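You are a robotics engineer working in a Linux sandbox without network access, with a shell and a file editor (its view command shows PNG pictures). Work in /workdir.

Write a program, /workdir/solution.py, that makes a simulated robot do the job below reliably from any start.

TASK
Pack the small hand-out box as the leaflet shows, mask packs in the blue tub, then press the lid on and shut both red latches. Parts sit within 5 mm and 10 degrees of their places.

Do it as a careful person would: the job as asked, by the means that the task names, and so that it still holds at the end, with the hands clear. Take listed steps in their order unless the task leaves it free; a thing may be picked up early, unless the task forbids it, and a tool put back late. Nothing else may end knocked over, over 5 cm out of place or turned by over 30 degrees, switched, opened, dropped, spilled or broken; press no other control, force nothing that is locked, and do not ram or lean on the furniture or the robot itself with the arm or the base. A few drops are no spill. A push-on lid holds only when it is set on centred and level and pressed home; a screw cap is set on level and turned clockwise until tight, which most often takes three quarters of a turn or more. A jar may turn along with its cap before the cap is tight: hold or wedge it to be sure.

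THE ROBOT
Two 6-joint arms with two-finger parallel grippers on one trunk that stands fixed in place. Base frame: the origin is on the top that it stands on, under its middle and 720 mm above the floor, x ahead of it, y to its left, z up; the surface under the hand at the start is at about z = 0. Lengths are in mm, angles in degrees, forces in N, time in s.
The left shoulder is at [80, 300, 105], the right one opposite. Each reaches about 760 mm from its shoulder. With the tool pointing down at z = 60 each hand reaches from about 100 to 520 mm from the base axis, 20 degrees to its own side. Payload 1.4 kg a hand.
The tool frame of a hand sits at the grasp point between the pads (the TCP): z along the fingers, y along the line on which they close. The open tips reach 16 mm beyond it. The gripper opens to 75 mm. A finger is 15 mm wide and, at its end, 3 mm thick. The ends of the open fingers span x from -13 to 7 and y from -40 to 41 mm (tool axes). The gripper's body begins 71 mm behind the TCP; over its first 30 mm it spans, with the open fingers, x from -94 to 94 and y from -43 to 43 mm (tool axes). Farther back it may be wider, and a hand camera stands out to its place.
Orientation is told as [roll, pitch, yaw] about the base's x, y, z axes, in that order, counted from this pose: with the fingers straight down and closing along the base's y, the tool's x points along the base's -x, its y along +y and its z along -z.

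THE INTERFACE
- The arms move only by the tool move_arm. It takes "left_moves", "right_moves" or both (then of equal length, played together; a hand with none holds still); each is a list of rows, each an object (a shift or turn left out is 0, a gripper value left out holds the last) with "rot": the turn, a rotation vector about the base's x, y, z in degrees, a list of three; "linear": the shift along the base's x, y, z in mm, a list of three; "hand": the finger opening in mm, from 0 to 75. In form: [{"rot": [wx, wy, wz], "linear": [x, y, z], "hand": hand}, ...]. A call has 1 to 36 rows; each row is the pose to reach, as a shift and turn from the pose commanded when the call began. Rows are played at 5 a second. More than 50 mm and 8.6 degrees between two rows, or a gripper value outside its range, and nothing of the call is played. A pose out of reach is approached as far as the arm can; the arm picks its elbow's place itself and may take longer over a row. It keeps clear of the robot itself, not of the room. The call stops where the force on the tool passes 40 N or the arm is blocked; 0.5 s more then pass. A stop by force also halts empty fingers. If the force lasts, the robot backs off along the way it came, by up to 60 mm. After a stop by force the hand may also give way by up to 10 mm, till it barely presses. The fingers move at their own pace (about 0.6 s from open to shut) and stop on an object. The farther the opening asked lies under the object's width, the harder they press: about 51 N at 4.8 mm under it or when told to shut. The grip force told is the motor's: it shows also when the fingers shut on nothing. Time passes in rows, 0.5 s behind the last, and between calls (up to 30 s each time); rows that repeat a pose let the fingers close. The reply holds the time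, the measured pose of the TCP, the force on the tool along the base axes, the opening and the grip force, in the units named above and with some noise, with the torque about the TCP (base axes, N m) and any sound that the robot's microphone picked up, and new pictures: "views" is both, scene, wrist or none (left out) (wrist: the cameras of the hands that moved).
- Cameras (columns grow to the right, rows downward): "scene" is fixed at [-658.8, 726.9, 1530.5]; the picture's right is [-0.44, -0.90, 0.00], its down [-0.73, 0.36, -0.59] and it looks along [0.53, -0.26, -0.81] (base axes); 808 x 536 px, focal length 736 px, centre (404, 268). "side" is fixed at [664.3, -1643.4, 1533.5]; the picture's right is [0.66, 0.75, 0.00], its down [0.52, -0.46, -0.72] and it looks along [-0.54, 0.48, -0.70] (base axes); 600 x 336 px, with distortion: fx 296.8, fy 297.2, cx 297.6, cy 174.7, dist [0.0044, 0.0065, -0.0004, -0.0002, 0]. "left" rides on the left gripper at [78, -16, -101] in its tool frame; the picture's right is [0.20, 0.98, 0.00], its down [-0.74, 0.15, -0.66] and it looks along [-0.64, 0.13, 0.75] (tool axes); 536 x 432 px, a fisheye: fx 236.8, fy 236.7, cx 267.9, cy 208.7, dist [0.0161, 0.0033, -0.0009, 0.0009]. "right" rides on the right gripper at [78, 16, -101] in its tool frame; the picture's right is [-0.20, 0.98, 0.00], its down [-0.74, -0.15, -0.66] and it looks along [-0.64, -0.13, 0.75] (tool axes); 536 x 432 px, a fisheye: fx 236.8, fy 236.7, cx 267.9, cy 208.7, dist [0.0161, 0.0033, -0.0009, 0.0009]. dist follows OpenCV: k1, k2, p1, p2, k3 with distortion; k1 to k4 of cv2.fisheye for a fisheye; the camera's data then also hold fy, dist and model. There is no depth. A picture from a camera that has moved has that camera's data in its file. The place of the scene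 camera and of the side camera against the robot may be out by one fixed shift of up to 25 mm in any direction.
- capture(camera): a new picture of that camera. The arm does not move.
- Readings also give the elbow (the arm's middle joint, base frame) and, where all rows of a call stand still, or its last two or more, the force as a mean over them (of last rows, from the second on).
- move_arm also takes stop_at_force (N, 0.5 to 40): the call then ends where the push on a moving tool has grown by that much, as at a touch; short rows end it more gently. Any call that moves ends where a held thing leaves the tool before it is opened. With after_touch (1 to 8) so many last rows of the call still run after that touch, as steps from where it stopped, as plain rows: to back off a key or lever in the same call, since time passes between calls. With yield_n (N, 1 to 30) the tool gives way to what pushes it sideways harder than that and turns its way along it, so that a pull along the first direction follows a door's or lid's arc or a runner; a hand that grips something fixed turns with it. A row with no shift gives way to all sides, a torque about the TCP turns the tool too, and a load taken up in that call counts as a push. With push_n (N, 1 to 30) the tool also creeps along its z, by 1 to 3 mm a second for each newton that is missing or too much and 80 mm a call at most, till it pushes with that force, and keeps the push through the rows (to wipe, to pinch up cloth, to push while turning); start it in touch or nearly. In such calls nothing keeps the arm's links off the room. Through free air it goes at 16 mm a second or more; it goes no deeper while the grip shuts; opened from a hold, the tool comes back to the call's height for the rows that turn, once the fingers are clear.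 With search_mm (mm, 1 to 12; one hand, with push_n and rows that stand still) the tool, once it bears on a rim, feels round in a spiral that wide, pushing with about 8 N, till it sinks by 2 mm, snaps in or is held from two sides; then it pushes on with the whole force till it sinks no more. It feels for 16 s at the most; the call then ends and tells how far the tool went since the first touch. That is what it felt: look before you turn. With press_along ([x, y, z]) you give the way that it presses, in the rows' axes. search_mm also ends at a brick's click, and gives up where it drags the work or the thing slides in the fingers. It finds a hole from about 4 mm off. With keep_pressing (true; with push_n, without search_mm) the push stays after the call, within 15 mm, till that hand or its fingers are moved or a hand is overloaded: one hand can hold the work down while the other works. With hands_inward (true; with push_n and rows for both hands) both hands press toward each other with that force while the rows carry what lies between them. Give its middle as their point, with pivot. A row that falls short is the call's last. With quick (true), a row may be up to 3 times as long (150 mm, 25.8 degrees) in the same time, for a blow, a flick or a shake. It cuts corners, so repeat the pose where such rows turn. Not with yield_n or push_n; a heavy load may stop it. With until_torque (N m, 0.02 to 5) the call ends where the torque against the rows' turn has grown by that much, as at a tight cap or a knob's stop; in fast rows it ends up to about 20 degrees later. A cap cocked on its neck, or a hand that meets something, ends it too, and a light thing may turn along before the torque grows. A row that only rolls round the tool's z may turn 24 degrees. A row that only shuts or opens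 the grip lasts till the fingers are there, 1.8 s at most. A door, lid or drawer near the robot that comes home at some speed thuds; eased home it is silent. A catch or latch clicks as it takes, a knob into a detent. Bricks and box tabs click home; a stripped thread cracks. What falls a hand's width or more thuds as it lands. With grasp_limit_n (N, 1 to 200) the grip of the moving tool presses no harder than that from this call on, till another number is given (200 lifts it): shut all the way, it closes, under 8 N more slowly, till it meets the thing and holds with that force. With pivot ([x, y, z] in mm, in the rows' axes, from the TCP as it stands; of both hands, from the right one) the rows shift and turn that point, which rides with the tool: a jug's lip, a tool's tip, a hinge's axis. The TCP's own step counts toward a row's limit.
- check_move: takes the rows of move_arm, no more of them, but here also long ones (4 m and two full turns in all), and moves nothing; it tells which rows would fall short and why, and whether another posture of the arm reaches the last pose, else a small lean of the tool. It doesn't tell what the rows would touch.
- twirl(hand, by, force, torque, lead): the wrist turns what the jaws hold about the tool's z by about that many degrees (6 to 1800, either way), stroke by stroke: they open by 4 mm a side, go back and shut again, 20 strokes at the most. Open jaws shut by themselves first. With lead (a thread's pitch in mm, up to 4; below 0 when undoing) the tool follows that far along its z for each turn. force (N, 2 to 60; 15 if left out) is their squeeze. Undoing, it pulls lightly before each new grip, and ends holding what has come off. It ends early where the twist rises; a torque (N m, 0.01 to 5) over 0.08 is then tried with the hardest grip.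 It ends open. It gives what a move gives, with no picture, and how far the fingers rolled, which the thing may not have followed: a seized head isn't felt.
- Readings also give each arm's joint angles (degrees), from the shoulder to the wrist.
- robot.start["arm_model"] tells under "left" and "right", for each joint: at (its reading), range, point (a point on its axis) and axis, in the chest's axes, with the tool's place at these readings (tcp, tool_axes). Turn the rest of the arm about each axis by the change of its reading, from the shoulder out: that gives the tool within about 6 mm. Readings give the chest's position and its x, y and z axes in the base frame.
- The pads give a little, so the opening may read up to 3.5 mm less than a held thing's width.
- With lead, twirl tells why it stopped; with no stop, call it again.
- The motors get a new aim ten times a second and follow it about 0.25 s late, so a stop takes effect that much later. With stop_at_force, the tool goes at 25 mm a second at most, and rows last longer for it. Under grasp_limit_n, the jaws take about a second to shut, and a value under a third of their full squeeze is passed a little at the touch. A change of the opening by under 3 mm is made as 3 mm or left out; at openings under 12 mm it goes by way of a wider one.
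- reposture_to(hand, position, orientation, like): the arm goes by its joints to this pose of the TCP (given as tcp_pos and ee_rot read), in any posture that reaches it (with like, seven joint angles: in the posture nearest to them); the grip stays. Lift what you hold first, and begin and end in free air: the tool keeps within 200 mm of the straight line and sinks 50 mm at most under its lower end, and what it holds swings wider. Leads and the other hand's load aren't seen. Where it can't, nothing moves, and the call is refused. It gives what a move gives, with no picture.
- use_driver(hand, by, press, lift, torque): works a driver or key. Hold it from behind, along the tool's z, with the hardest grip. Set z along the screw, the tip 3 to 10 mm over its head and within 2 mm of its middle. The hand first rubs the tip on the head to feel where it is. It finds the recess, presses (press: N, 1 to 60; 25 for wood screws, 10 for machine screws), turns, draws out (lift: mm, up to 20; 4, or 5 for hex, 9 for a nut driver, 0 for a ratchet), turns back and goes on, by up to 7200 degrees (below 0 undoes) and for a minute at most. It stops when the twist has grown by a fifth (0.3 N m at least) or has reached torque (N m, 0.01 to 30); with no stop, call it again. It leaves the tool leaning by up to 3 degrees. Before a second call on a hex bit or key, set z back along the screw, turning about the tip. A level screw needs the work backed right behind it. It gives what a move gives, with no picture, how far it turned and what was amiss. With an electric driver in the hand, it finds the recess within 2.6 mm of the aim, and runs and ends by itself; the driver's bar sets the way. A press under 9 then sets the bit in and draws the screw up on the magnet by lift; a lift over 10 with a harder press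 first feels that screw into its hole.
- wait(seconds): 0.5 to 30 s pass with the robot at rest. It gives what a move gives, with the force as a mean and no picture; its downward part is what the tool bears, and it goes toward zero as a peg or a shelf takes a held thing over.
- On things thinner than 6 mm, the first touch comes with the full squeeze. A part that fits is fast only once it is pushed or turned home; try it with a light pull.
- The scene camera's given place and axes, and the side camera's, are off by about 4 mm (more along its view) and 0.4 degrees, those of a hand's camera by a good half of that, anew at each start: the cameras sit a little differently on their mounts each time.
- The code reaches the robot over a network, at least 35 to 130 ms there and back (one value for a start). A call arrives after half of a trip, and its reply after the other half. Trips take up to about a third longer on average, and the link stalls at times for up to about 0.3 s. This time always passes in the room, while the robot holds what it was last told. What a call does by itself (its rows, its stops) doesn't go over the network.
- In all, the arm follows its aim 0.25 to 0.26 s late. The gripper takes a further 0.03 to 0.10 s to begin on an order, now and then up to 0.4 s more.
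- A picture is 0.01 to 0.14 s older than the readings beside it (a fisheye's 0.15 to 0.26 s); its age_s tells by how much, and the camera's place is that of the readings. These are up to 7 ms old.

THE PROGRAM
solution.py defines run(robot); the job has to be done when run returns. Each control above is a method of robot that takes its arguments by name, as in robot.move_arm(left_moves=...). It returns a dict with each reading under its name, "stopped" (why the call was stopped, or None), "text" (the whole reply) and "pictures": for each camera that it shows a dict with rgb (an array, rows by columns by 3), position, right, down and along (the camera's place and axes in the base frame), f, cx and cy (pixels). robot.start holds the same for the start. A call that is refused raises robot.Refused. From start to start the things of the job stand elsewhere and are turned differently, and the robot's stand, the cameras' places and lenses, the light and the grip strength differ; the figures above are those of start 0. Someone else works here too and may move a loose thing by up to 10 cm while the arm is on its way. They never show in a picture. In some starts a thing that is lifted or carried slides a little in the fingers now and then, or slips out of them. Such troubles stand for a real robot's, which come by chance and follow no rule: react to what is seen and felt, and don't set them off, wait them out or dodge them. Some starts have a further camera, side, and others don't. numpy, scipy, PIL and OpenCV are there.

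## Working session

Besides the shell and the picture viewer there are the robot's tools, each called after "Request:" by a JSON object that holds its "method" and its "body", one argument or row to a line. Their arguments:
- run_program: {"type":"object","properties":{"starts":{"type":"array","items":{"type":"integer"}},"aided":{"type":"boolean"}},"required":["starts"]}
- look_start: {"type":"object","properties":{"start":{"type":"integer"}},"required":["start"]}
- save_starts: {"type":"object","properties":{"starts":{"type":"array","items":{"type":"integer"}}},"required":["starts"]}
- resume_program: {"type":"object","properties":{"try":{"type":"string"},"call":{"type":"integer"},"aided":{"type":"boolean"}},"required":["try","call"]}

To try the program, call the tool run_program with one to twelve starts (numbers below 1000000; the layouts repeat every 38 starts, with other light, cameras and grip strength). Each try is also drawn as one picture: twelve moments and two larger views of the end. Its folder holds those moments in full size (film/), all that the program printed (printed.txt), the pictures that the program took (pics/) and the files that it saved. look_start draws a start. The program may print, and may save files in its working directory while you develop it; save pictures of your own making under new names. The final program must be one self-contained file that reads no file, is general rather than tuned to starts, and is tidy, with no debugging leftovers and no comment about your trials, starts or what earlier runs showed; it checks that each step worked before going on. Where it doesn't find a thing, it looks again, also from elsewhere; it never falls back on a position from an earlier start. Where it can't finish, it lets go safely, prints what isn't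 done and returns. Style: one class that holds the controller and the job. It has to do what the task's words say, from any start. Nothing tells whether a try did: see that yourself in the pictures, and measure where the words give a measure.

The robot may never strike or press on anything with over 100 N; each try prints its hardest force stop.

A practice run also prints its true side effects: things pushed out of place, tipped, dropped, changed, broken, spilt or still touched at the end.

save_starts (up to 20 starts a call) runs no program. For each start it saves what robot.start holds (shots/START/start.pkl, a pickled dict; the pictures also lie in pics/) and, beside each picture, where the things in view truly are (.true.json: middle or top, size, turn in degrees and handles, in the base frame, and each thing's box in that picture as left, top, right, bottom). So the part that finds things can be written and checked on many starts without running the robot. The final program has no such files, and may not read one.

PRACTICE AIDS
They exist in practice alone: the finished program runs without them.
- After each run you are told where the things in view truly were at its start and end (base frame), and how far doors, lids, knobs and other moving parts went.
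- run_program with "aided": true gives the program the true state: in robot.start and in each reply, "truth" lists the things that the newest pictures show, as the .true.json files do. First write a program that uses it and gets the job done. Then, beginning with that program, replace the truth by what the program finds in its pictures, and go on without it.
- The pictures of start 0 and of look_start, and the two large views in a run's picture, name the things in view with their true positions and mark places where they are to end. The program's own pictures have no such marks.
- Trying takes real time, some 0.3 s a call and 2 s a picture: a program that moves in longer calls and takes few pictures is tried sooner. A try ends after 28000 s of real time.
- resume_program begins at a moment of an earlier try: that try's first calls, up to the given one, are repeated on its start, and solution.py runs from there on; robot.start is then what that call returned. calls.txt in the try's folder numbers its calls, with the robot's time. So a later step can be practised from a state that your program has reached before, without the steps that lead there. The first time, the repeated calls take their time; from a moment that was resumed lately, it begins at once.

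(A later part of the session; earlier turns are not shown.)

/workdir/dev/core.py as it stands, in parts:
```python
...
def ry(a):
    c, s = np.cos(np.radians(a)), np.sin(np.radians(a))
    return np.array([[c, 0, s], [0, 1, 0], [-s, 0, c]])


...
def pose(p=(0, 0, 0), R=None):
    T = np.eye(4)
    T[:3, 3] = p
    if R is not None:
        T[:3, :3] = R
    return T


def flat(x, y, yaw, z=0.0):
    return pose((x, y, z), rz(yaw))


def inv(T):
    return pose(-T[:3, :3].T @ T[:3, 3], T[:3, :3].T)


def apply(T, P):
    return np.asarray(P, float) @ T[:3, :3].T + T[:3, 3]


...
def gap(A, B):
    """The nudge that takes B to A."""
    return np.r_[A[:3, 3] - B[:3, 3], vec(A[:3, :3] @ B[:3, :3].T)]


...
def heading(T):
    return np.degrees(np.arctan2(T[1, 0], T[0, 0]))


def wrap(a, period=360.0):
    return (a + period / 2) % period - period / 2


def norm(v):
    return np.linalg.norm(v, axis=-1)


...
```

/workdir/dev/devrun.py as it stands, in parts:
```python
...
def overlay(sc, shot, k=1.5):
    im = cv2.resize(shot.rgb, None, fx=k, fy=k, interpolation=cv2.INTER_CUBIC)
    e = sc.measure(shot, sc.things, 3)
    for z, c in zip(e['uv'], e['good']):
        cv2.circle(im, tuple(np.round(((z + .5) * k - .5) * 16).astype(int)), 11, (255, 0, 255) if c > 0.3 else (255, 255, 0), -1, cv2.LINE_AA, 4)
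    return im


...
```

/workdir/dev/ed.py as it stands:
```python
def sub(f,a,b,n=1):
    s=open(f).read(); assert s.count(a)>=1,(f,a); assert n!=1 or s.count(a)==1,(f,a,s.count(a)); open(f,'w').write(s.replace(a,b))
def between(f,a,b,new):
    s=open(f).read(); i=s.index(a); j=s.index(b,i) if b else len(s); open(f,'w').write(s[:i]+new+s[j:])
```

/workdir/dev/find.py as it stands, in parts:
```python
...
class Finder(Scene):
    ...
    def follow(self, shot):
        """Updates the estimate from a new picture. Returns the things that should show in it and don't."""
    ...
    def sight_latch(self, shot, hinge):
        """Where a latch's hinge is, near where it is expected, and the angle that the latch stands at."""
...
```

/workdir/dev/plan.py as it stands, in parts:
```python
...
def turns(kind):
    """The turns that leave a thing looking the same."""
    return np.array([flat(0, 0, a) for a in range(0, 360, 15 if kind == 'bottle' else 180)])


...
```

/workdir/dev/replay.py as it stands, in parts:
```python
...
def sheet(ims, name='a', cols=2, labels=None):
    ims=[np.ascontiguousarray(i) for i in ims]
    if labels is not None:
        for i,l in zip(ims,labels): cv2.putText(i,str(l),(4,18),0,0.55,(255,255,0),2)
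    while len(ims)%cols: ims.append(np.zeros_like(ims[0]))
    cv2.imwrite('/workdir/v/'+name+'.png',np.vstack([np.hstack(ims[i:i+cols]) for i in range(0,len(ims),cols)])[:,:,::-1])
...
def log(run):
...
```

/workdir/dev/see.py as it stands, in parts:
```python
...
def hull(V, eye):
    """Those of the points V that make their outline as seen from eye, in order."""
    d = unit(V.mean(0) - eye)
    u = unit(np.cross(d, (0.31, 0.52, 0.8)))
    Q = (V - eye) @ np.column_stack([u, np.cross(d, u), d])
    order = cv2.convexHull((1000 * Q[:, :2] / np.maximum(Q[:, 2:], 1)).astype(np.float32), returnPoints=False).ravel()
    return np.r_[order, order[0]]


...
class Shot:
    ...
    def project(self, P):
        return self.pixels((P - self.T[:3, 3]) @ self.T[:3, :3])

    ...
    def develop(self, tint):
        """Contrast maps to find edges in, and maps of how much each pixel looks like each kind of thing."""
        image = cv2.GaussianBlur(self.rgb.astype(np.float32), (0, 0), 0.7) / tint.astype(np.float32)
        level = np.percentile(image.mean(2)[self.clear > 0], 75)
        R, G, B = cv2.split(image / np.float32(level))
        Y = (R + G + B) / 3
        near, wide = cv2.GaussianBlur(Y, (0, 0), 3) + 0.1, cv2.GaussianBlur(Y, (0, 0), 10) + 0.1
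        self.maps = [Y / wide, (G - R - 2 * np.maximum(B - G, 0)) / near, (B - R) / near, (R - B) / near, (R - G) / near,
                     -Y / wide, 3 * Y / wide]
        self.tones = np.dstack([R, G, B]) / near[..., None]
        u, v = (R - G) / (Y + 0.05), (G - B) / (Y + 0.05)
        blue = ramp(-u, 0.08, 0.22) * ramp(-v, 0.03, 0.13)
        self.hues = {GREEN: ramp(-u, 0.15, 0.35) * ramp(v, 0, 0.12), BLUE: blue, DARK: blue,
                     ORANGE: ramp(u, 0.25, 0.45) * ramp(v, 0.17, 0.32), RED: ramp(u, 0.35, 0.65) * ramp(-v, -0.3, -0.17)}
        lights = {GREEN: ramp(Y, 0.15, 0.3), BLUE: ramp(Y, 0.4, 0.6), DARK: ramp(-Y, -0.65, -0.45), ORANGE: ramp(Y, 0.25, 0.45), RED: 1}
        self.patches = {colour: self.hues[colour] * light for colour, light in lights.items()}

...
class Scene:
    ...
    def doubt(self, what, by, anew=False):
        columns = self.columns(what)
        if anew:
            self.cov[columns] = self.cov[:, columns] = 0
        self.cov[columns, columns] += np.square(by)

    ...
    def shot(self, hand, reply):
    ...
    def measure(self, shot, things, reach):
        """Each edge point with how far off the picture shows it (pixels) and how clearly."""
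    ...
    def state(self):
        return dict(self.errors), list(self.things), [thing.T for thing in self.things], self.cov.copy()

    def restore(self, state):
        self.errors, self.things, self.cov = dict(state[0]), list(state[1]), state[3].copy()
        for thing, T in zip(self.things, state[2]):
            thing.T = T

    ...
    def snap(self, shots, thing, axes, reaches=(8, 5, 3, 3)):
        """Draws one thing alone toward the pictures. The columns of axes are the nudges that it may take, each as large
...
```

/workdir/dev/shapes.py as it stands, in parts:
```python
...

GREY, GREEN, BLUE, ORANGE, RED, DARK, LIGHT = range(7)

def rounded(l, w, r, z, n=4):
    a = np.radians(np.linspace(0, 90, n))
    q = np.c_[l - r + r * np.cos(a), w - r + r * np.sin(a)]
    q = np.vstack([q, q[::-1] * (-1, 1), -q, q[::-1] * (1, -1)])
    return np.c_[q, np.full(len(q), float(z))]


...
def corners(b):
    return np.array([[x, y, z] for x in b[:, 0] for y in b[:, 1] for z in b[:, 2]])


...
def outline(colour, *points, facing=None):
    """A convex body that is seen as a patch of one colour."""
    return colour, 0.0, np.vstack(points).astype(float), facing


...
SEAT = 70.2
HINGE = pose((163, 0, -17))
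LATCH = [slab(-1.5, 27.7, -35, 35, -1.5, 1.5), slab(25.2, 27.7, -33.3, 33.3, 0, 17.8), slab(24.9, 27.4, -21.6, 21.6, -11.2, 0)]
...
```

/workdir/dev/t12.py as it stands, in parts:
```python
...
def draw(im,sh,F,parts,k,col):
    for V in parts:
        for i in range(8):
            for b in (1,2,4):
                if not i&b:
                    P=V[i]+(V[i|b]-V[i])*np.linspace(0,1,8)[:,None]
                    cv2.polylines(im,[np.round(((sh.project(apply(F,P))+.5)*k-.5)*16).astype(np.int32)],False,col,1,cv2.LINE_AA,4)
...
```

```bash
cd /workdir/runs; grep -v "TEXT\|ERR" 019_start11/notes.txt | cut -c1-190 | awk '$1>=160 && $1<=200 || $1>=262'
```

```text
160 481 look [ 0.   0.   0.1 -0.   0.   0. ] bo0.79/184 wi*0.56/20 
160 481    in hand [-2.4  0.4  1.1 -0.1 -1.2  0.3] 20.5 
161 484 look [ 0.   0.1  0.1 -0.1  0.   0. ] bo0.70/212 wi*0.84/32 
161 484    in hand [-1.7 -0.9  0.2  0.6 -1.  -0.8] 20.5 
161 484    over [-4.2  0.1 35.   0.4 -0.4  1.8]
162 487    line [ 0.4  1.6  5.4  0.8 -0.5  0.6]
163 489    line [-0.5 -0.3 -0.7 -0.4  0.1 -0.2]
164 491 stop stopped in row 6 (right hand): the force on the tool changed by as much as  [-5.3 -2.3  7.8 -0.6  0.2  0.9] [-2.9, -6.1, -1.8]
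164 491    short [-0.6 -3.  18.4 -0.5  0.3 -0.5]
165 492 stop stopped in row 5 (right hand): the force on the tool changed by as much as  [-5.9 -4.8 19.8 -1.   0.6  0.6] [-1.8, -4.6, -1.3]
165 492    down [-1.2 -3.  15.9 -0.6  0.4 -0.5]
167 496 look [ 0.1  0.  -0.1 -0.  -0.  -0. ] bo0.72/217 wi*0.70/18 
167 496    in hand [ 1.4 -0.1 -0.3  0.1  0.8  0. ] 20.5 
167 496    over [-6.  -4.1 38.7 -1.5  0.2  0.1]
168 499    line [ 0.7 -3.8 -2.3 -1.1  0.   0.3]
169 500    line [ 1.3 -0.2  0.5 -0.1 -0.3  0.5]
170 502    line [ 1.8  0.5  0.1  0.3 -0.3  0.4]
171 504    line [-0.8  0.3 -1.1  0.1 -0.  -0. ]
172 506    in [-0.7 -2.1 16.6  0.1  0.  -0.2]
173 508 stop stopped in row 5 (right hand): the force on the tool changed by as much as  [-5.3 -7.3 19.6 -1.2 -0.4  0.7] [-1.2, -4.6, -1.8]
173 508    short [-0.3  0.6 14.2  0.4 -0.3 -0.6]
174 509 stop stopped in row 5 (right hand): the force on the tool changed by as much as  [-5.3 -4.3 17.  -0.7 -0.7  0.4] [-3.2, -5.6, -2.5]
174 509    down [-0.3  1.3 13.9  0.5 -0.3 -0.6]
176 513 look [ 0.1  0.  -0.1 -0.  -0.   0. ] bo0.74/208 wi*0.74/27 
176 513    in hand [ 5.  -0.2 -1.7  0.1  7.3  0.1] 20.5 SLID
176 513    over [ -5.5 -11.9  36.7  -8.8  -0.5   0.6]
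177 516    line [-0.2 -2.6 -1.  -1.3 -0.3  0. ]
178 518    line [-0.4 -0.1  1.9  0.   0.1  0.1]
179 521 stop stopped in row 10 (right hand): the force on the tool changed by as much as [-7.  -8.5  2.6 -2.3 -0.   1.1] [0.0, 0.5, 0.3]
179 521    in [-0.8  0.2 16.1  0.4  0.1  0.1]
180 522 stop stopped in row 4 (right hand): the force on the tool changed by as much as  [-7.5 -8.3 18.9 -1.7 -0.2  1. ] [-2.4, -3.6, -2.7]
180 522    short [-0.6  0.9 15.3  0.6 -0.1  0. ]
181 524 stop stopped in row 6 (right hand): the force on the tool changed by as much as  [-6.5 -6.8 17.5 -1.2 -0.5  0.8] [1.0, 2.0, 0.1]
181 524    down [ 0.6  2.1 14.1  0.9 -0.3 -0.2]
183 527 look [-0.  -0.   0.1 -0.   0.   0. ] bo0.72/209 wi*0.64/27 
183 527    in hand [ 1.1 -0.2  0.8  0.2  0.9 -0.2] 20.5 
183 527    over [ -7.1 -10.7  39.   -3.1  -0.2   0.8]
184 530    line [ 0.7 -3.7 -1.8 -1.4 -0.2 -0.1]
185 532    line [-0.7  0.4 -0.7 -0.3 -0.   0.2]
186 535    in [ 0.7  1.1 13.5  0.5 -0.4  0.1]
187 537 stop stopped in row 9 (right hand): the force on the tool changed by as much as  [ -6.1 -11.    5.4  -2.8  -0.9   1.1] [-0.1, 0.0, 1.2]
187 537    down [ 1.   0.3  1.8  0.5 -0.6  0.1]
189 540 look [ 0.1  0.1 -0.1 -0.  -0.  -0. ] bo0.70/225 
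189 540 rests [-1.2  1.2  0.9] 3.4 True
189 540 ==== bottle left 1.8 lean 0 at [ 0.  0. 58.] [477.5  95.5] -> [103.2 -34.    4. ] 
191 550 look [-0.1  0.1 -0.  -0.  -0.   0. ] bo0.57/82 wi0.46/15 
192 552 look [-0.1  0.  -0.1 -0.  -0.   0. ] bo0.53/81 
192 552    over [-2.2 -1.5  2.3 -1.8  2.1 -0.1]
193 554    line [ 0.1  1.3 -4.7  0.2  0.6 -0.3]
194 557    at [-0.   0.3  2.1  0.3 -0.2 -0.3]
195 558 grip 18.6 20.6
196 562 look [-0.  -0.   0.2  0.1  0.  -0. ] bo0.75/173 wi0.58/35 wi0.54/42 bo*0.82/36 
196 562    in hand [-0.5 -0.3 -0.   0.2  0.2 -0.1] 18.6 
197 565 look [-0.  -0.1  0.   0.1 -0.   0. ] bo0.71/167 wi0.55/57 bo*0.79/34 
197 565    in hand [-0.7  0.   1.   0.  -1.5 -0. ] 18.6 
197 565    over [-3.6  1.7 36.6 -0.1  2.  -0.8]
198 568    line [-2.1 -1.5  1.9 -0.6  0.7 -0.9]
199 570    line [ 0.3 -0.  -0.   0.  -0.3 -0.2]
200 572    in [ 0.7 -1.  13.2 -0.2 -0.4  0.4]
262 740    line [-0.7 -0.3 -1.3 -0.7  0.1  0. ]
263 742 stop stopped in row 4 (left hand): the force on the tool changed by as much as w [-7.2 -4.8  6.9 -3.6  1.9  0.2] [-3.5, -2.0, -1.7]
263 742    at [ 1.   0.2 21.4 -0.5 -0.2  0. ]
264 744    at [-2.9 -2.9 -0.5 -0.8  0.4  0. ]
265 745 stop stopped in row 4 (left hand): the force on the tool changed by as much as w [-13.1 -11.7  -4.3  -4.9   2.9   0.3] [6.6, 5.4, 0.0]
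265 745    at [-3.3 -4.1 -3.5 -0.8  0.6 -0.1]
266 747 ==== lid left 3.5 lean 0 at [ 0.  0. 31.] [579.4 572.3] -> [ 0.  -0.  70.2] 
267 750 look [-0. -0. -0.  0. -0.  0.] li0.92/401 
268 752 look [ 0.  0.  0. -0.  0.  0.] li0.86/513 
268 752    over [-9.9 -5.4 -1.1 -2.4  2.4  0.1]
269 755    line [ 0.5 -1.6  0.3 -0.8 -0.1 -0.2]
270 758    at [ 0.  -0.5 -0.7 -0.1 -0.2  0.1]
271 759 grip 17.5 52.2
272 762 stop ['row 11 (row 11: joint 4 at its end (1 is at the shoulder); short by 12.0 mm and 3.0 degrees)'] [161.8 249.   89.6  31.8   7.6  62.8] [1.2, 0.5, -2.3]
272 762 look [ 0. -0.  0. -0. -0.  0.] li*0.69/556 
272 762    in hand [-1.4  0.3 -0.2  0.2 -0.1  0.4] 17.5 
273 769 look [0. 0. 0. 0. 0. 0.] li*0.70/558 
273 769    in hand [-0.  -0.   0.1 -0.   0.   0. ] 17.5 
273 769    over [ 0.1  6.3 21.1  1.7 -0.6  0.7]
274 773    line [ 0.4  0.8 -0.4  0.1 -0.3  0.1]
274 773    in [ 0.6  0.8 16.6  0.1 -0.3  0.1]
275 775 stop stopped in row 8 (left hand): the force on the tool changed by as much as w [ 0.   5.1  3.5  1.2 -1.2  0.6] [-0.5, -0.7, -1.5]
275 775    short [ 0.2 -1.3  2.1 -0.6 -0.4 -0.1]
276 777 stop stopped in row 6 (left hand): the force on the tool changed by as much as w [-0.3  3.1  5.4  0.7 -1.4  0.4] [-2.0, 1.6, -0.3]
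276 777    down [-0.2 -2.2  1.5 -0.4 -0.2 -0.2]
277 778    press 7 0 [-2.5  2.6  6.1] [ 0.4  4.6 -0.6  1.9 -0.9  0.2]
278 780    press 11 0.2 [-1.3  0.6 10.5] [-0.3  6.1 -1.7  2.2 -0.9  0.2]
281 784 look [ 0. -0. -0.  0.  0. -0.] li0.80/522 
281 784 rests [ 3.  -0.   0.9] 0.4 True
281 784 ==== latch right [300.9 -19. ]
283 794 look [-0. -0.  0.  0. -0.  0.] li0.77/351 
283 794 latch 10.6 [-0.7 -0.3  0.4] [(4, -12), (3, -11), (-6, 0), (3, 9), (6, 11), (3, 13), (-15, 23), (-15, 24), (-27, 36), (-28, 38), (-31, 50), (-30, 54), (-11, 58), (-19, 60), (-37, 75),
285 798 stop stopped in row 5 (right hand): the force on the tool changed by as much as  [ -6.8 -13.2  31.4   1.1   1.9   3.4] [-2.8, -1.0, -1.1]
288 807    swung [ 1.2  0.9 -3.6] [ 0.6  1.2 -2.1]
290 812 look [ 0.   0.   0.1 -0.   0.   0. ] li0.62/412 
290 812 latch 86.0 [-0.7  0.1  0. ] [(-29, -13), (-24, -7), (-17, 1), (-23, 7), (-27, 12), (-26, 18), (-31, 24), (-30, 30), (-29, 36), (-28, 42), (-26, 49), (-22, 56), (-23, 58), (-24, 64), 
291 815    line [-0.2  1.2 -0.3  0.1  0.2  0. ]
292 817    touch [ 0.7 -0.  -8.2]
293 819    press 7 0 [-0.1 -0.4  0.1] [ -2.1 -15.   -4.1  -0.2   2.1   2.7]
294 820    press 11 1.7 [1.2 0.3 0.5] [ -1.2 -16.2 -10.1  -1.    1.5   2.8]
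295 822    press 15 3.7 [ 0.7 -0.1  0.4] [  1.2 -17.1 -14.4  -1.8   0.8   2.8]
296 824    press 19 5.7 [1.4 1.9 1.5] [  3.2 -16.6 -19.9  -1.8   0.4   2.7]
297 825    press 23 7.7 [-1.7 -0.3  1.2] [  5.1 -15.9 -23.4  -1.9   0.3   2.6]
298 827    press 27 9.7 [1.4 3.3 6.5] [  6.2 -15.6 -26.4  -1.8  -0.1   2.5]
299 828    press 30 11.7 [ 0.2 -0.6 14. ] [  5.  -14.2 -27.2  -1.8   0.    2.7]
300 830    press 32 13.7 [ 1.6 -4.  20.6] [  3.6 -12.5 -27.7  -1.    0.1   2.6]
302 834 look [ 0.  0.  0. -0.  0. -0.] li0.65/389 
302 834 latch 89.1 [-0.3 -0.1  0. ] [(-34, -13), (-29, -7), (-24, 1), (-26, 7), (-29, 13), (-30, 19), (-32, 24), (-31, 30), (-30, 36), (-29, 42), (-29, 48), (-24, 58), (-24, 59), (-28, 65), 
302 834 ==== latch left [278.5 308.7]
304 841 look [-0. -0.  0.  0. -0. -0.] li0.82/121 
304 841 latch -0.1 [ 0.5 -0.3  0.1] [(-4, -10), (5, -3), (5, 0), (4, 3), (-15, 8), (-22, 11), (-20, 13), (-42, 30), (-42, 36), (-42, 40), (-44, 44), (-42, 53), (-42, 60), (-42, 66), (-42, 72
306 845 stop stopped in row 5 (left hand): the force on the tool changed by as much as w [-0.8  3.  33.8 -2.1  0.9 -1.5] [-1.7, -1.8, -0.9]
308 848 stop stopped in row 2 (left hand): the force on the tool passed its limit at 52  [ -9.1 -25.6  16.9 -18.6   2.9   5. ] [-0.1, -3.4, 4.1]
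309 850    swung [ 3.8  4.2 -5. ] [ 0.2  1.2 -1.4]
311 855 look [-0.  -0.   0.1  0.   0.  -0. ] li0.95/214 
311 855 latch -16.2 [-0.5  1.2 -0.4] [(1, -16), (-4, -10), (-10, 0), (-10, 6), (-11, 11), (-10, 20), (-10, 24), (-11, 28), (-9, 36), (-12, 41), (-18, 48), (-17, 52), (-16, 56), (-21, 67), (-
311 855 ==== latch left [270.4 309. ]
312 859 look [-0.   0.   0.1  0.   0.  -0. ] li0.95/107 
312 859 latch -8.4 [ 1.   0.6 -0.5] [(17, -8), (14, -7), (16, -5), (12, 8), (4, 9), (4, 20), (8, 23), (-9, 28), (-2, 31), (-8, 34), (-9, 45), (-20, 54), (-32, 61), (-32, 63), (-38, 71), (-14
314 862 stop stopped in row 4 (left hand): the force on the tool changed by as much as w [-5.5  4.2 32.9  1.2  0.3 -2.1] [-0.3, 0.3, -1.8]
317 872    swung [-0.6  0.7 -0.7] [-0.4  4.   2.5]
319 877 look [ 0.  0.  0. -0.  0.  0.] li0.79/197 
319 877 latch 64.6 [-0.2 -0.2 -0.2] [(-6, -11), (-6, -8), (-6, -4), (-12, 0), (-15, 13), (-10, 19), (-9, 26), (-14, 32), (-11, 42), (-10, 44), (-11, 46), (2, 58), (5, 62), (5, 65), (4, 67), 
319 877 ==== latch left [269.7 306.1]
320 880 look [-0.   0.   0.1  0.   0.  -0. ]  
320 880 latch 20.7 [-1.3  1.   0.6] [(-5, -9), (-5, -8), (-5, -7), (-5, 4), (-5, 7), (19, 20), (21, 21), (17, 24), (14, 26), (-5, 43), (2, 50), (0, 53), (7, 58), (-4, 60), (-38, 70), (-8, 80
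325 892    swung [ 1.8 -2.7 -1.2] [ 0.1  2.2 -4. ]
327 897 look [-0. -0.  0.  0.  0. -0.] li0.94/225 
327 897 latch 80.1 [-0.4  0.   0. ] [(-17, -12), (-9, -1), (-5, 3), (-5, 7), (-5, 11), (-7, 17), (-8, 24), (-14, 31), (-5, 33), (-11, 42), (-12, 50), (-10, 54), (-9, 57), (-12, 62), (10, 76)
328 900    line [ 0.6  2.6 -1.   1.   0.2 -0.3]
329 902    line [-0.6  0.6  0.2  0.3  0.2  0.3]
330 904 stop stopped in row 7 (left hand): the force on the tool changed by as much as w [-6.8  6.1  6.6  1.5  2.  -1.4] [-2.6, 1.0, 2.8]
330 904    touch [-0.5  1.   2. ]
331 905    press 7 0 [ 0.1 -0.   8.1] [-6.4  6.8 -1.   1.5  2.2 -1.4]
332 907    press 11 -0.3 [-2.4  0.5 10.2] [-6.2  5.8 -1.   1.2  2.2 -1.7]
333 908    press 15 -0.1 [-1.9  3.7 11.6] [-6.3  5.6 -1.3  1.5  2.3 -1.8]
334 910    press 19 0.8 [-0.3  1.2 14.4] [-6.4  3.9 -2.2  0.9  2.2 -1.8]
335 912    press 23 1.9 [ 0.1  1.6 19.9] [-6.6  3.7 -3.5  0.9  2.3 -1.7]
337 915 look [-0.  -0.   0.1 -0.  -0.   0. ] li0.95/221 
337 915 latch 86.5 [-0.6  1.3 -0.1] [(-7, -12), (-6, -8), (-8, -4), (-12, 1), (-15, 12), (-12, 18), (-11, 24), (-18, 30), (-18, 36), (-20, 42), (-19, 49), (-11, 58), (-10, 60), (-11, 65), (-
```

```bash
cd /workdir/dev; cat t21.py pk.py; python3 pk.py 019_start11 281,283,290,312,327,337 1.5
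```

```text
from replay import *
from t12 import draw
run='019_start11'; ims=[]
for n,a in ((283,-12),(290,-12),(304,-12),(312,-12),(327,82),(337,90)):
    sc,(sh,)=snap(run,n); lid=[t for t in sc.things if t.kind=='lid'][0]
    tr=[t for t in log(run)[n][2].get('truth',[]) if 'box' in t['name']][0]
    before=lid.T
    sc.doubt(lid,(2,2,.3,.1,.1,.6)); sc.follow(sh)
    Bt=flat(*tr['centre'][:2],heading(lid.T)+wrap(tr['yaw']-heading(lid.T),180),SEAT)
    print(n,gap(before,Bt),gap(lid.T,Bt))
    H=min([lid.T@t@HINGE for t in turns('lid')],key=lambda H:norm(H[:3,3]-sh.T[:3,3]))
    k=3; im=cv2.resize(sh.rgb,None,fx=k,fy=k,interpolation=cv2.INTER_CUBIC)
    draw(im,sh,H@pose(R=ry(-a)),[corners(b) for b in LATCH],k,(0,255,0))
    draw(im,sh,lid.T,[m[2] for m in lid.marks]+[rounded(154,111,16,0)],k,(255,0,255))
    ims.append(im[20:620,500:1250])
sheet(ims,cols=2)
from replay import *
run=sys.argv[1]; L=log(run); ims=[]; names=[]
k=float(sys.argv[3]) if len(sys.argv)>3 else 1
want=sys.argv[2]
for n in L:
    if want=='all' or ('-' in want and int(want.split('-')[0])<=n<=int(want.split('-')[1])) or str(n) in want.split(','):
        for c,p in filled(L[n][2])['pictures'].items():
            im=p['rgb'][20:280,88:448]
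            ims.append(cv2.resize((255*(im/255.)**0.7).astype(np.uint8),None,fx=k,fy=k,interpolation=cv2.INTER_CUBIC)); names.append('%d%s'%(n,c[0]))
sheet(ims,cols=int(1500/360/k),labels=names)
```

View /workdir/v/a.png

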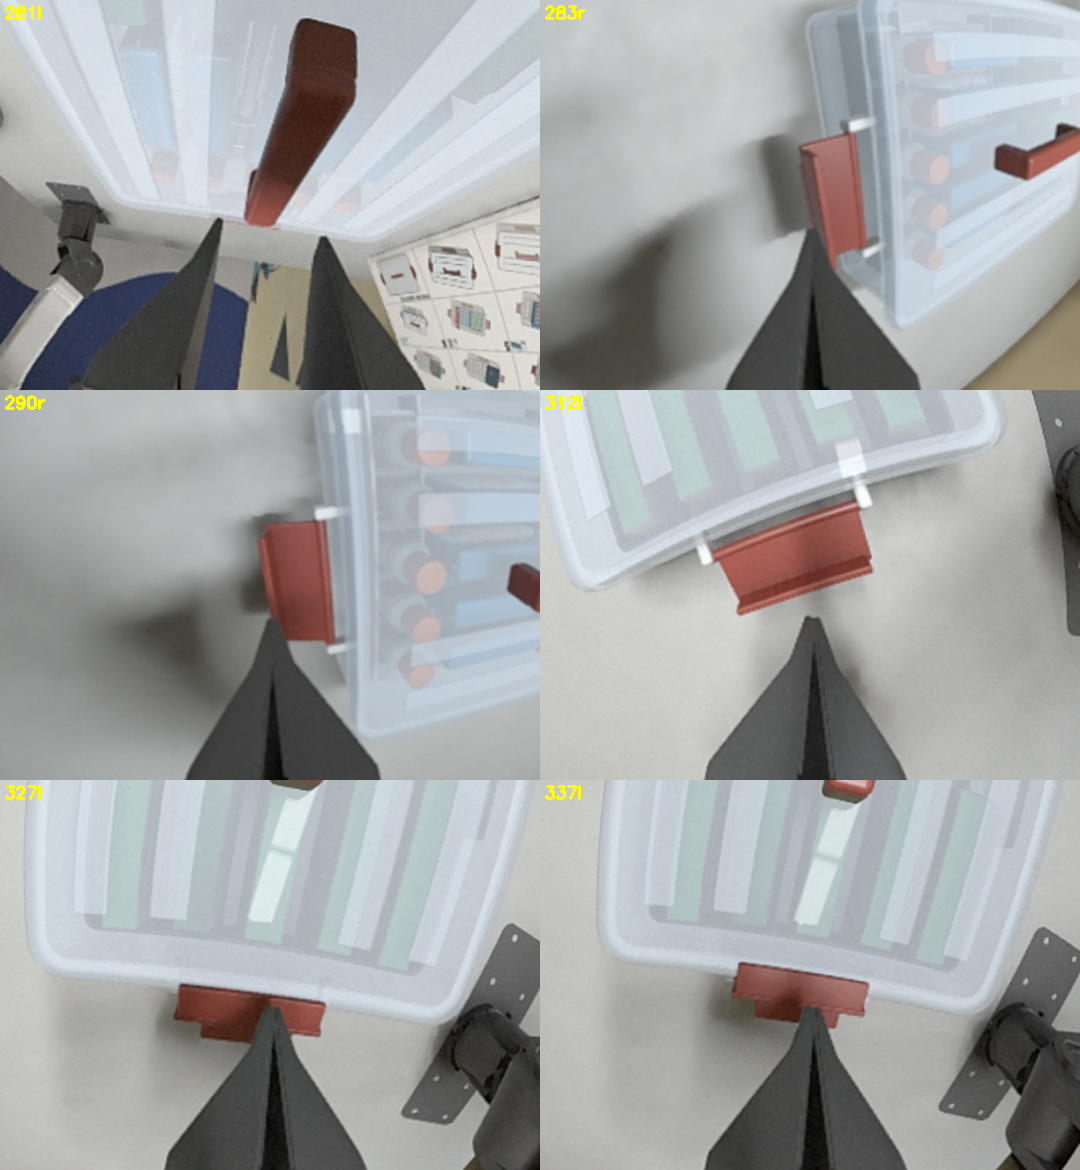

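```bash
cd /workdir/dev; cp -r /workdir/dev /tmp/dev_bak2; python3 - <<'E'
from ed import *
sub('shapes.py','GREY, GREEN, BLUE, ORANGE, RED, DARK, LIGHT = range(7)','GREY, GREEN, BLUE, ORANGE, RED, DARK, LIGHT, PALE = range(8)')
sub('see.py','-Y / wide, 3 * Y / wide]','-Y / wide, 3 * Y / wide, 4 * cv2.GaussianBlur((B - R) / near, (0, 0), 0.8)]')
E
cat > t22.py <<'E'
from replay import *
from t12 import draw
import itertools
run='019_start11'; ims=[]
data=[]
for n,a in ((283,-12),(290,-12),(302,-12),(304,-12),(311,-12),(312,-12),(319,60),(320,20),(327,82),(337,90)):
    sc,(sh,)=snap(run,n); lid=[t for t in sc.things if t.kind=='lid'][0]
    tr=[t for t in log(run)[n][2].get('truth',[]) if 'box' in t['name']]
    if not tr: continue
    tr=tr[0]
    Bt=flat(*tr['centre'][:2],heading(lid.T)+wrap(tr['yaw']-heading(lid.T),180),SEAT)
    st=sc.state(); base=lid.marks; out=[]
    for extra in (None,(154,111,0,152,109,6),(153,110,0,151,108,6)):
        sc.restore(st); sh.slack=np.zeros(6)
        lid.marks=base+([outline(PALE,rounded(*extra[:2],16,extra[2]),rounded(*extra[3:5],14,extra[5]))] if extra else [])
        sc.doubt(lid,(12,12,.3,.1,.1,3)); sc.follow(sh)
        e=sc.measure(sh,[lid],3); k=e['colour']==PALE
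        out.append(((Bt[:3,:3].T@gap(lid.T,Bt)[:3]).round(1).tolist(), round(gap(lid.T,Bt)[5],1), k.sum(), e['good'][k].mean().round(2) if k.any() else 0, np.median(e['off'][k]).round(1) if k.any() else 0))
    print(n,out)
    ims.append(overlay(sc,sh,1.5)[:400,100:700])
sheet(ims[:8],cols=3)
E
python3 t22.py | sed 's/np.float64//g; s/np.int64//g; s/np.float32//g'
```

```text
283 [([-5.5, 3.3, 0.3], (-0.6), (0), 0, 0), ([-4.5, 2.7, 0.5], (-0.5), (169), (0.37), (0.8)), ([-5.1, 2.7, 0.4], (-0.5), (168), (0.31), (1.0))]
290 [([30.8, 3.3, 0.2], (-0.5), (0), 0, 0), ([9.0, 2.6, 0.2], (-0.4), (95), (0.51), (0.8)), ([9.9, 2.9, 0.2], (-0.5), (97), (0.33), (1.4))]
302 [([30.2, 3.7, 0.4], (-0.7), (0), 0, 0), ([7.8, 3.2, 0.3], (-1.0), (96), (0.53), (0.9)), ([9.2, 3.9, 0.2], (-0.8), (96), (0.26), (1.6))]
304 [([13.9, 3.4, 0.1], (-0.5), (0), 0, 0), ([3.5, 4.2, -0.2], (-0.5), (79), (0.28), (-0.0)), ([2.2, 2.8, -0.2], (-0.6), (78), (0.31), (-0.2))]
311 [([-0.3, 0.9, -0.0], (-0.5), (0), 0, 0), ([-2.0, 1.4, 0.2], (-0.4), (70), (0.42), (0.0)), ([-3.6, -0.0, 0.1], (-0.7), (70), (0.52), (-0.3))]
312 [([0.5, 3.7, 0.1], (-0.2), (0), 0, 0), ([-7.0, 3.5, -0.0], (0.3), (66), (0.21), (0.0)), ([-8.6, 3.3, 0.0], (0.2), (66), (0.29), (0.0))]
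319 [([-0.1, 0.3, -0.2], (-0.5), (0), 0, 0), ([-2.9, 1.7, -0.2], (-0.5), (71), (0.47), (-0.2)), ([-3.7, 0.2, -0.1], (-0.7), (72), (0.51), (-0.3))]
320 [([-32.8, 2.3, -0.2], (0.0), (0), 0, 0), ([-8.3, 2.3, -0.3], (0.1), (67), (0.21), (-0.1)), ([-9.5, 0.7, -0.5], (0.0), (66), (0.24), (-0.1))]
327 [([-0.9, 1.2, -0.2], (-0.5), (0), 0, 0), ([-1.2, 2.1, -0.2], (-0.6), (73), (0.25), (0.5)), ([-1.1, 0.9, -0.1], (-0.5), (72), (0.27), (-0.0))]
337 [([-1.5, 0.3, -0.2], (-0.4), (0), 0, 0), ([-1.5, 0.5, -0.1], (-0.5), (77), (0.15), (-0.0)), ([-1.3, 0.9, -0.2], (-0.4), (77), (0.2), (0.3))]
```

View /workdir/v/a.png

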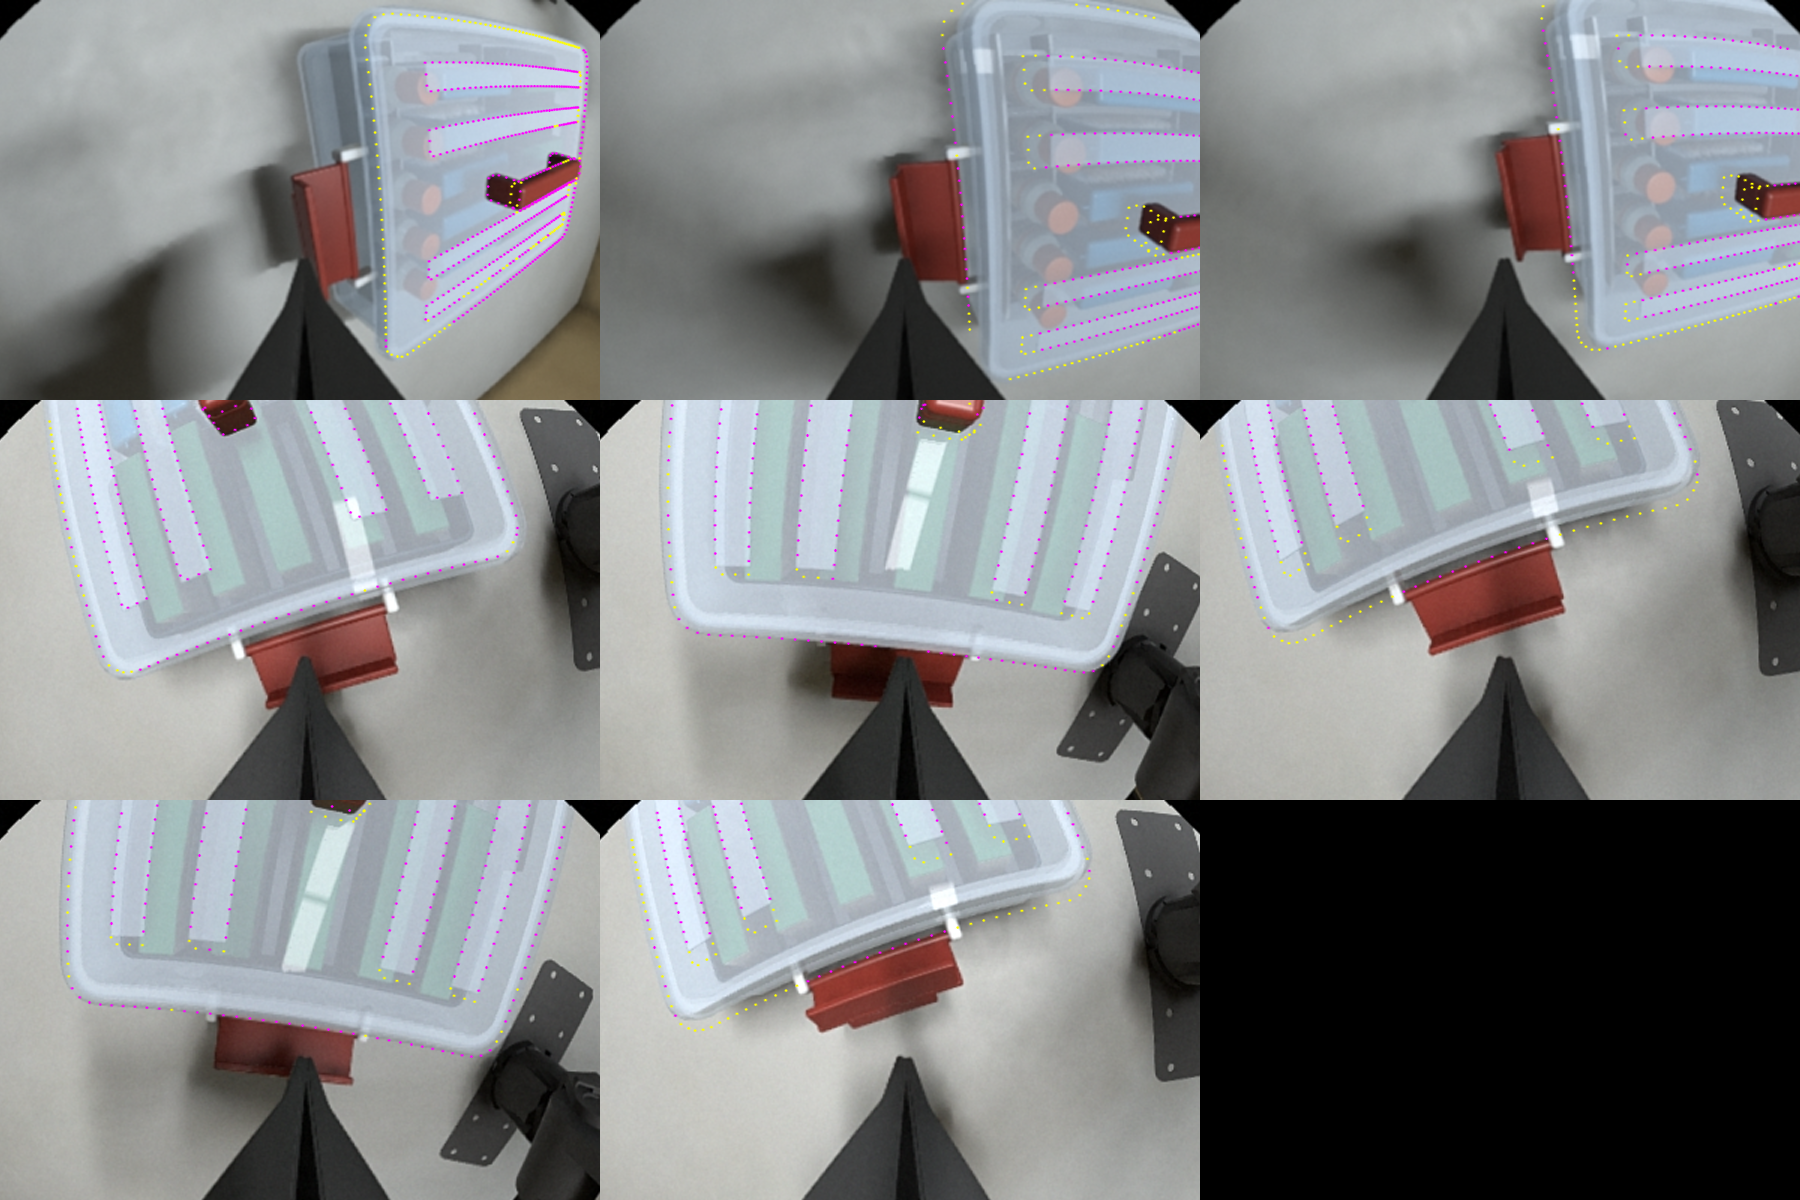

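```bash
cd /workdir/dev; cp /tmp/dev_bak2/shapes.py /tmp/dev_bak2/see.py .; python3 - <<'E'
from ed import *
between('find.py','    def sight_latch','    def grasp','''    def sight_latch(self, shot, hinge):
        """Where a latch's hinge is, how far the latch is swung up, and the share of it that the picture bears out."""
        gain = (2 * shot.hues[RED] - 1) * shot.clear

        def match(guess):
            T, covered = hinge @ pose(guess[:3], ry(-guess[3])), np.zeros(gain.shape, np.uint8)
            for part in LATCH:
                V = np.vstack([corners(part), corners(part) * (1, 0, 1)])
                cv2.fillConvexPoly(covered, cv2.convexHull((16 * shot.project(apply(T, V))).astype(np.int32)), 1, shift=4)
            area = np.sum(shot.clear[covered > 0])
            return np.sum(gain[covered > 0]) - 6 * np.sum((guess[:3] / (8, 3, 1)) ** 2), area

        guesses = [np.array([x, 0, 0, angle], float) for x in range(-36, 37, 6) for angle in range(-12, 91, 17)]
        found = []
        for best in sorted(guesses, key=lambda guess: -match(guess)[0])[:3]:
            for size in (2, 2, 1, 1, 1, 0.5, 0.5):
                steps = [(x, 0, 0, a) for x in (-1, 0, 1) for a in (-3, 0, 3)] + [(0, 1, 0, 0), (0, -1, 0, 0), (0, 0, 0.5, 0), (0, 0, -0.5, 0)]
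                best = max(np.clip(best + size * np.array(steps), (-99, -9, -9, -14), 92), key=lambda guess: match(guess)[0])
            found.append((*match(best), best))
        score, area, best = max(found, key=lambda f: f[0])
        return hinge @ pose(best[:3]), best[3], (1 + score / max(area, 1)) / 2

''')
E
cat > t22.py <<'E'
from replay import *
from t12 import draw
import itertools
ims=[]
for run,ns in (('019_start11',(283,290,302,304,311,312,319,320,327,337)),):
  for n in ns:
    sc,(sh,)=snap(run,n); lid=[t for t in sc.things if t.kind=='lid'][0]
    tr=[t for t in log(run)[n][2].get('truth',[]) if 'box' in t['name']][0]
    Bt=flat(*tr['centre'][:2],heading(lid.T)+wrap(tr['yaw']-heading(lid.T),180),SEAT)
    sc.doubt(lid,(4,4,.3,.1,.1,1)); sc.follow(sh)
    near=lambda T:min([T@t@HINGE for t in turns('lid')],key=lambda H:norm(H[:3,3]-sh.T[:3,3]))
    H,Ht=near(lid.T),near(Bt)
    t=time.time(); G_,a,s=sc.sight_latch(sh,H)
    print(n,'prior',(inv(Ht)@H)[:3,3],'found',(inv(Ht)@G_)[:3,3],a,round(s,2),round(time.time()-t,2))
    k=3; im=cv2.resize(sh.rgb,None,fx=k,fy=k,interpolation=cv2.INTER_CUBIC)
    draw(im,sh,G_@pose(R=ry(-a)),[corners(b) for b in LATCH],k,(0,255,0))
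    c=(sh.project(G_[:3,3][None])[0]*k).astype(int); y=max(c[1]-170,0)
    ims.append(im[y:y+340,c[0]-190:c[0]+190])
sheet(ims,cols=4)
E
python3 t22.py
```

```text
283 prior [-5.04  1.38  0.03] found [-5.03  3.37 -0.48] 5.0 0.77 0.12
290 prior [30.35  1.57 -0.02] found [-1.64  2.42  1.29] -14.0 0.96 0.12
302 prior [30.31  1.31  0.05] found [-2.17  2.83  1.11] -14.0 0.94 0.12
304 prior [-28.93  -4.24   0.25] found [-2.43 -4.45 -1.22] -14.0 0.88 0.12
311 prior [ 0.29 -2.29  0.31] found [ 6.3  -1.35 -1.42] -14.0 0.81 0.12
312 prior [-0.47 -4.81  0.2 ] found [-1.47 -4.3   0.2 ] -14.0 0.96 0.13
319 prior [ 0.21 -2.71 -0.23] found [ 4.21 -2.24 -1.23] 31.0 0.73 0.12
320 prior [-0.18 -1.86 -0.16] found [-1.17 -1.35 -1.41] 28.0 0.93 0.14
327 prior [ 0.99 -2.29 -0.09] found [ 4.49 -1.82 -1.09] 83.5 0.83 0.12
337 prior [ 1.03 -2.44 -0.16] found [-2.97 -1.91 -1.4 ] 78.0 0.85 0.12
```

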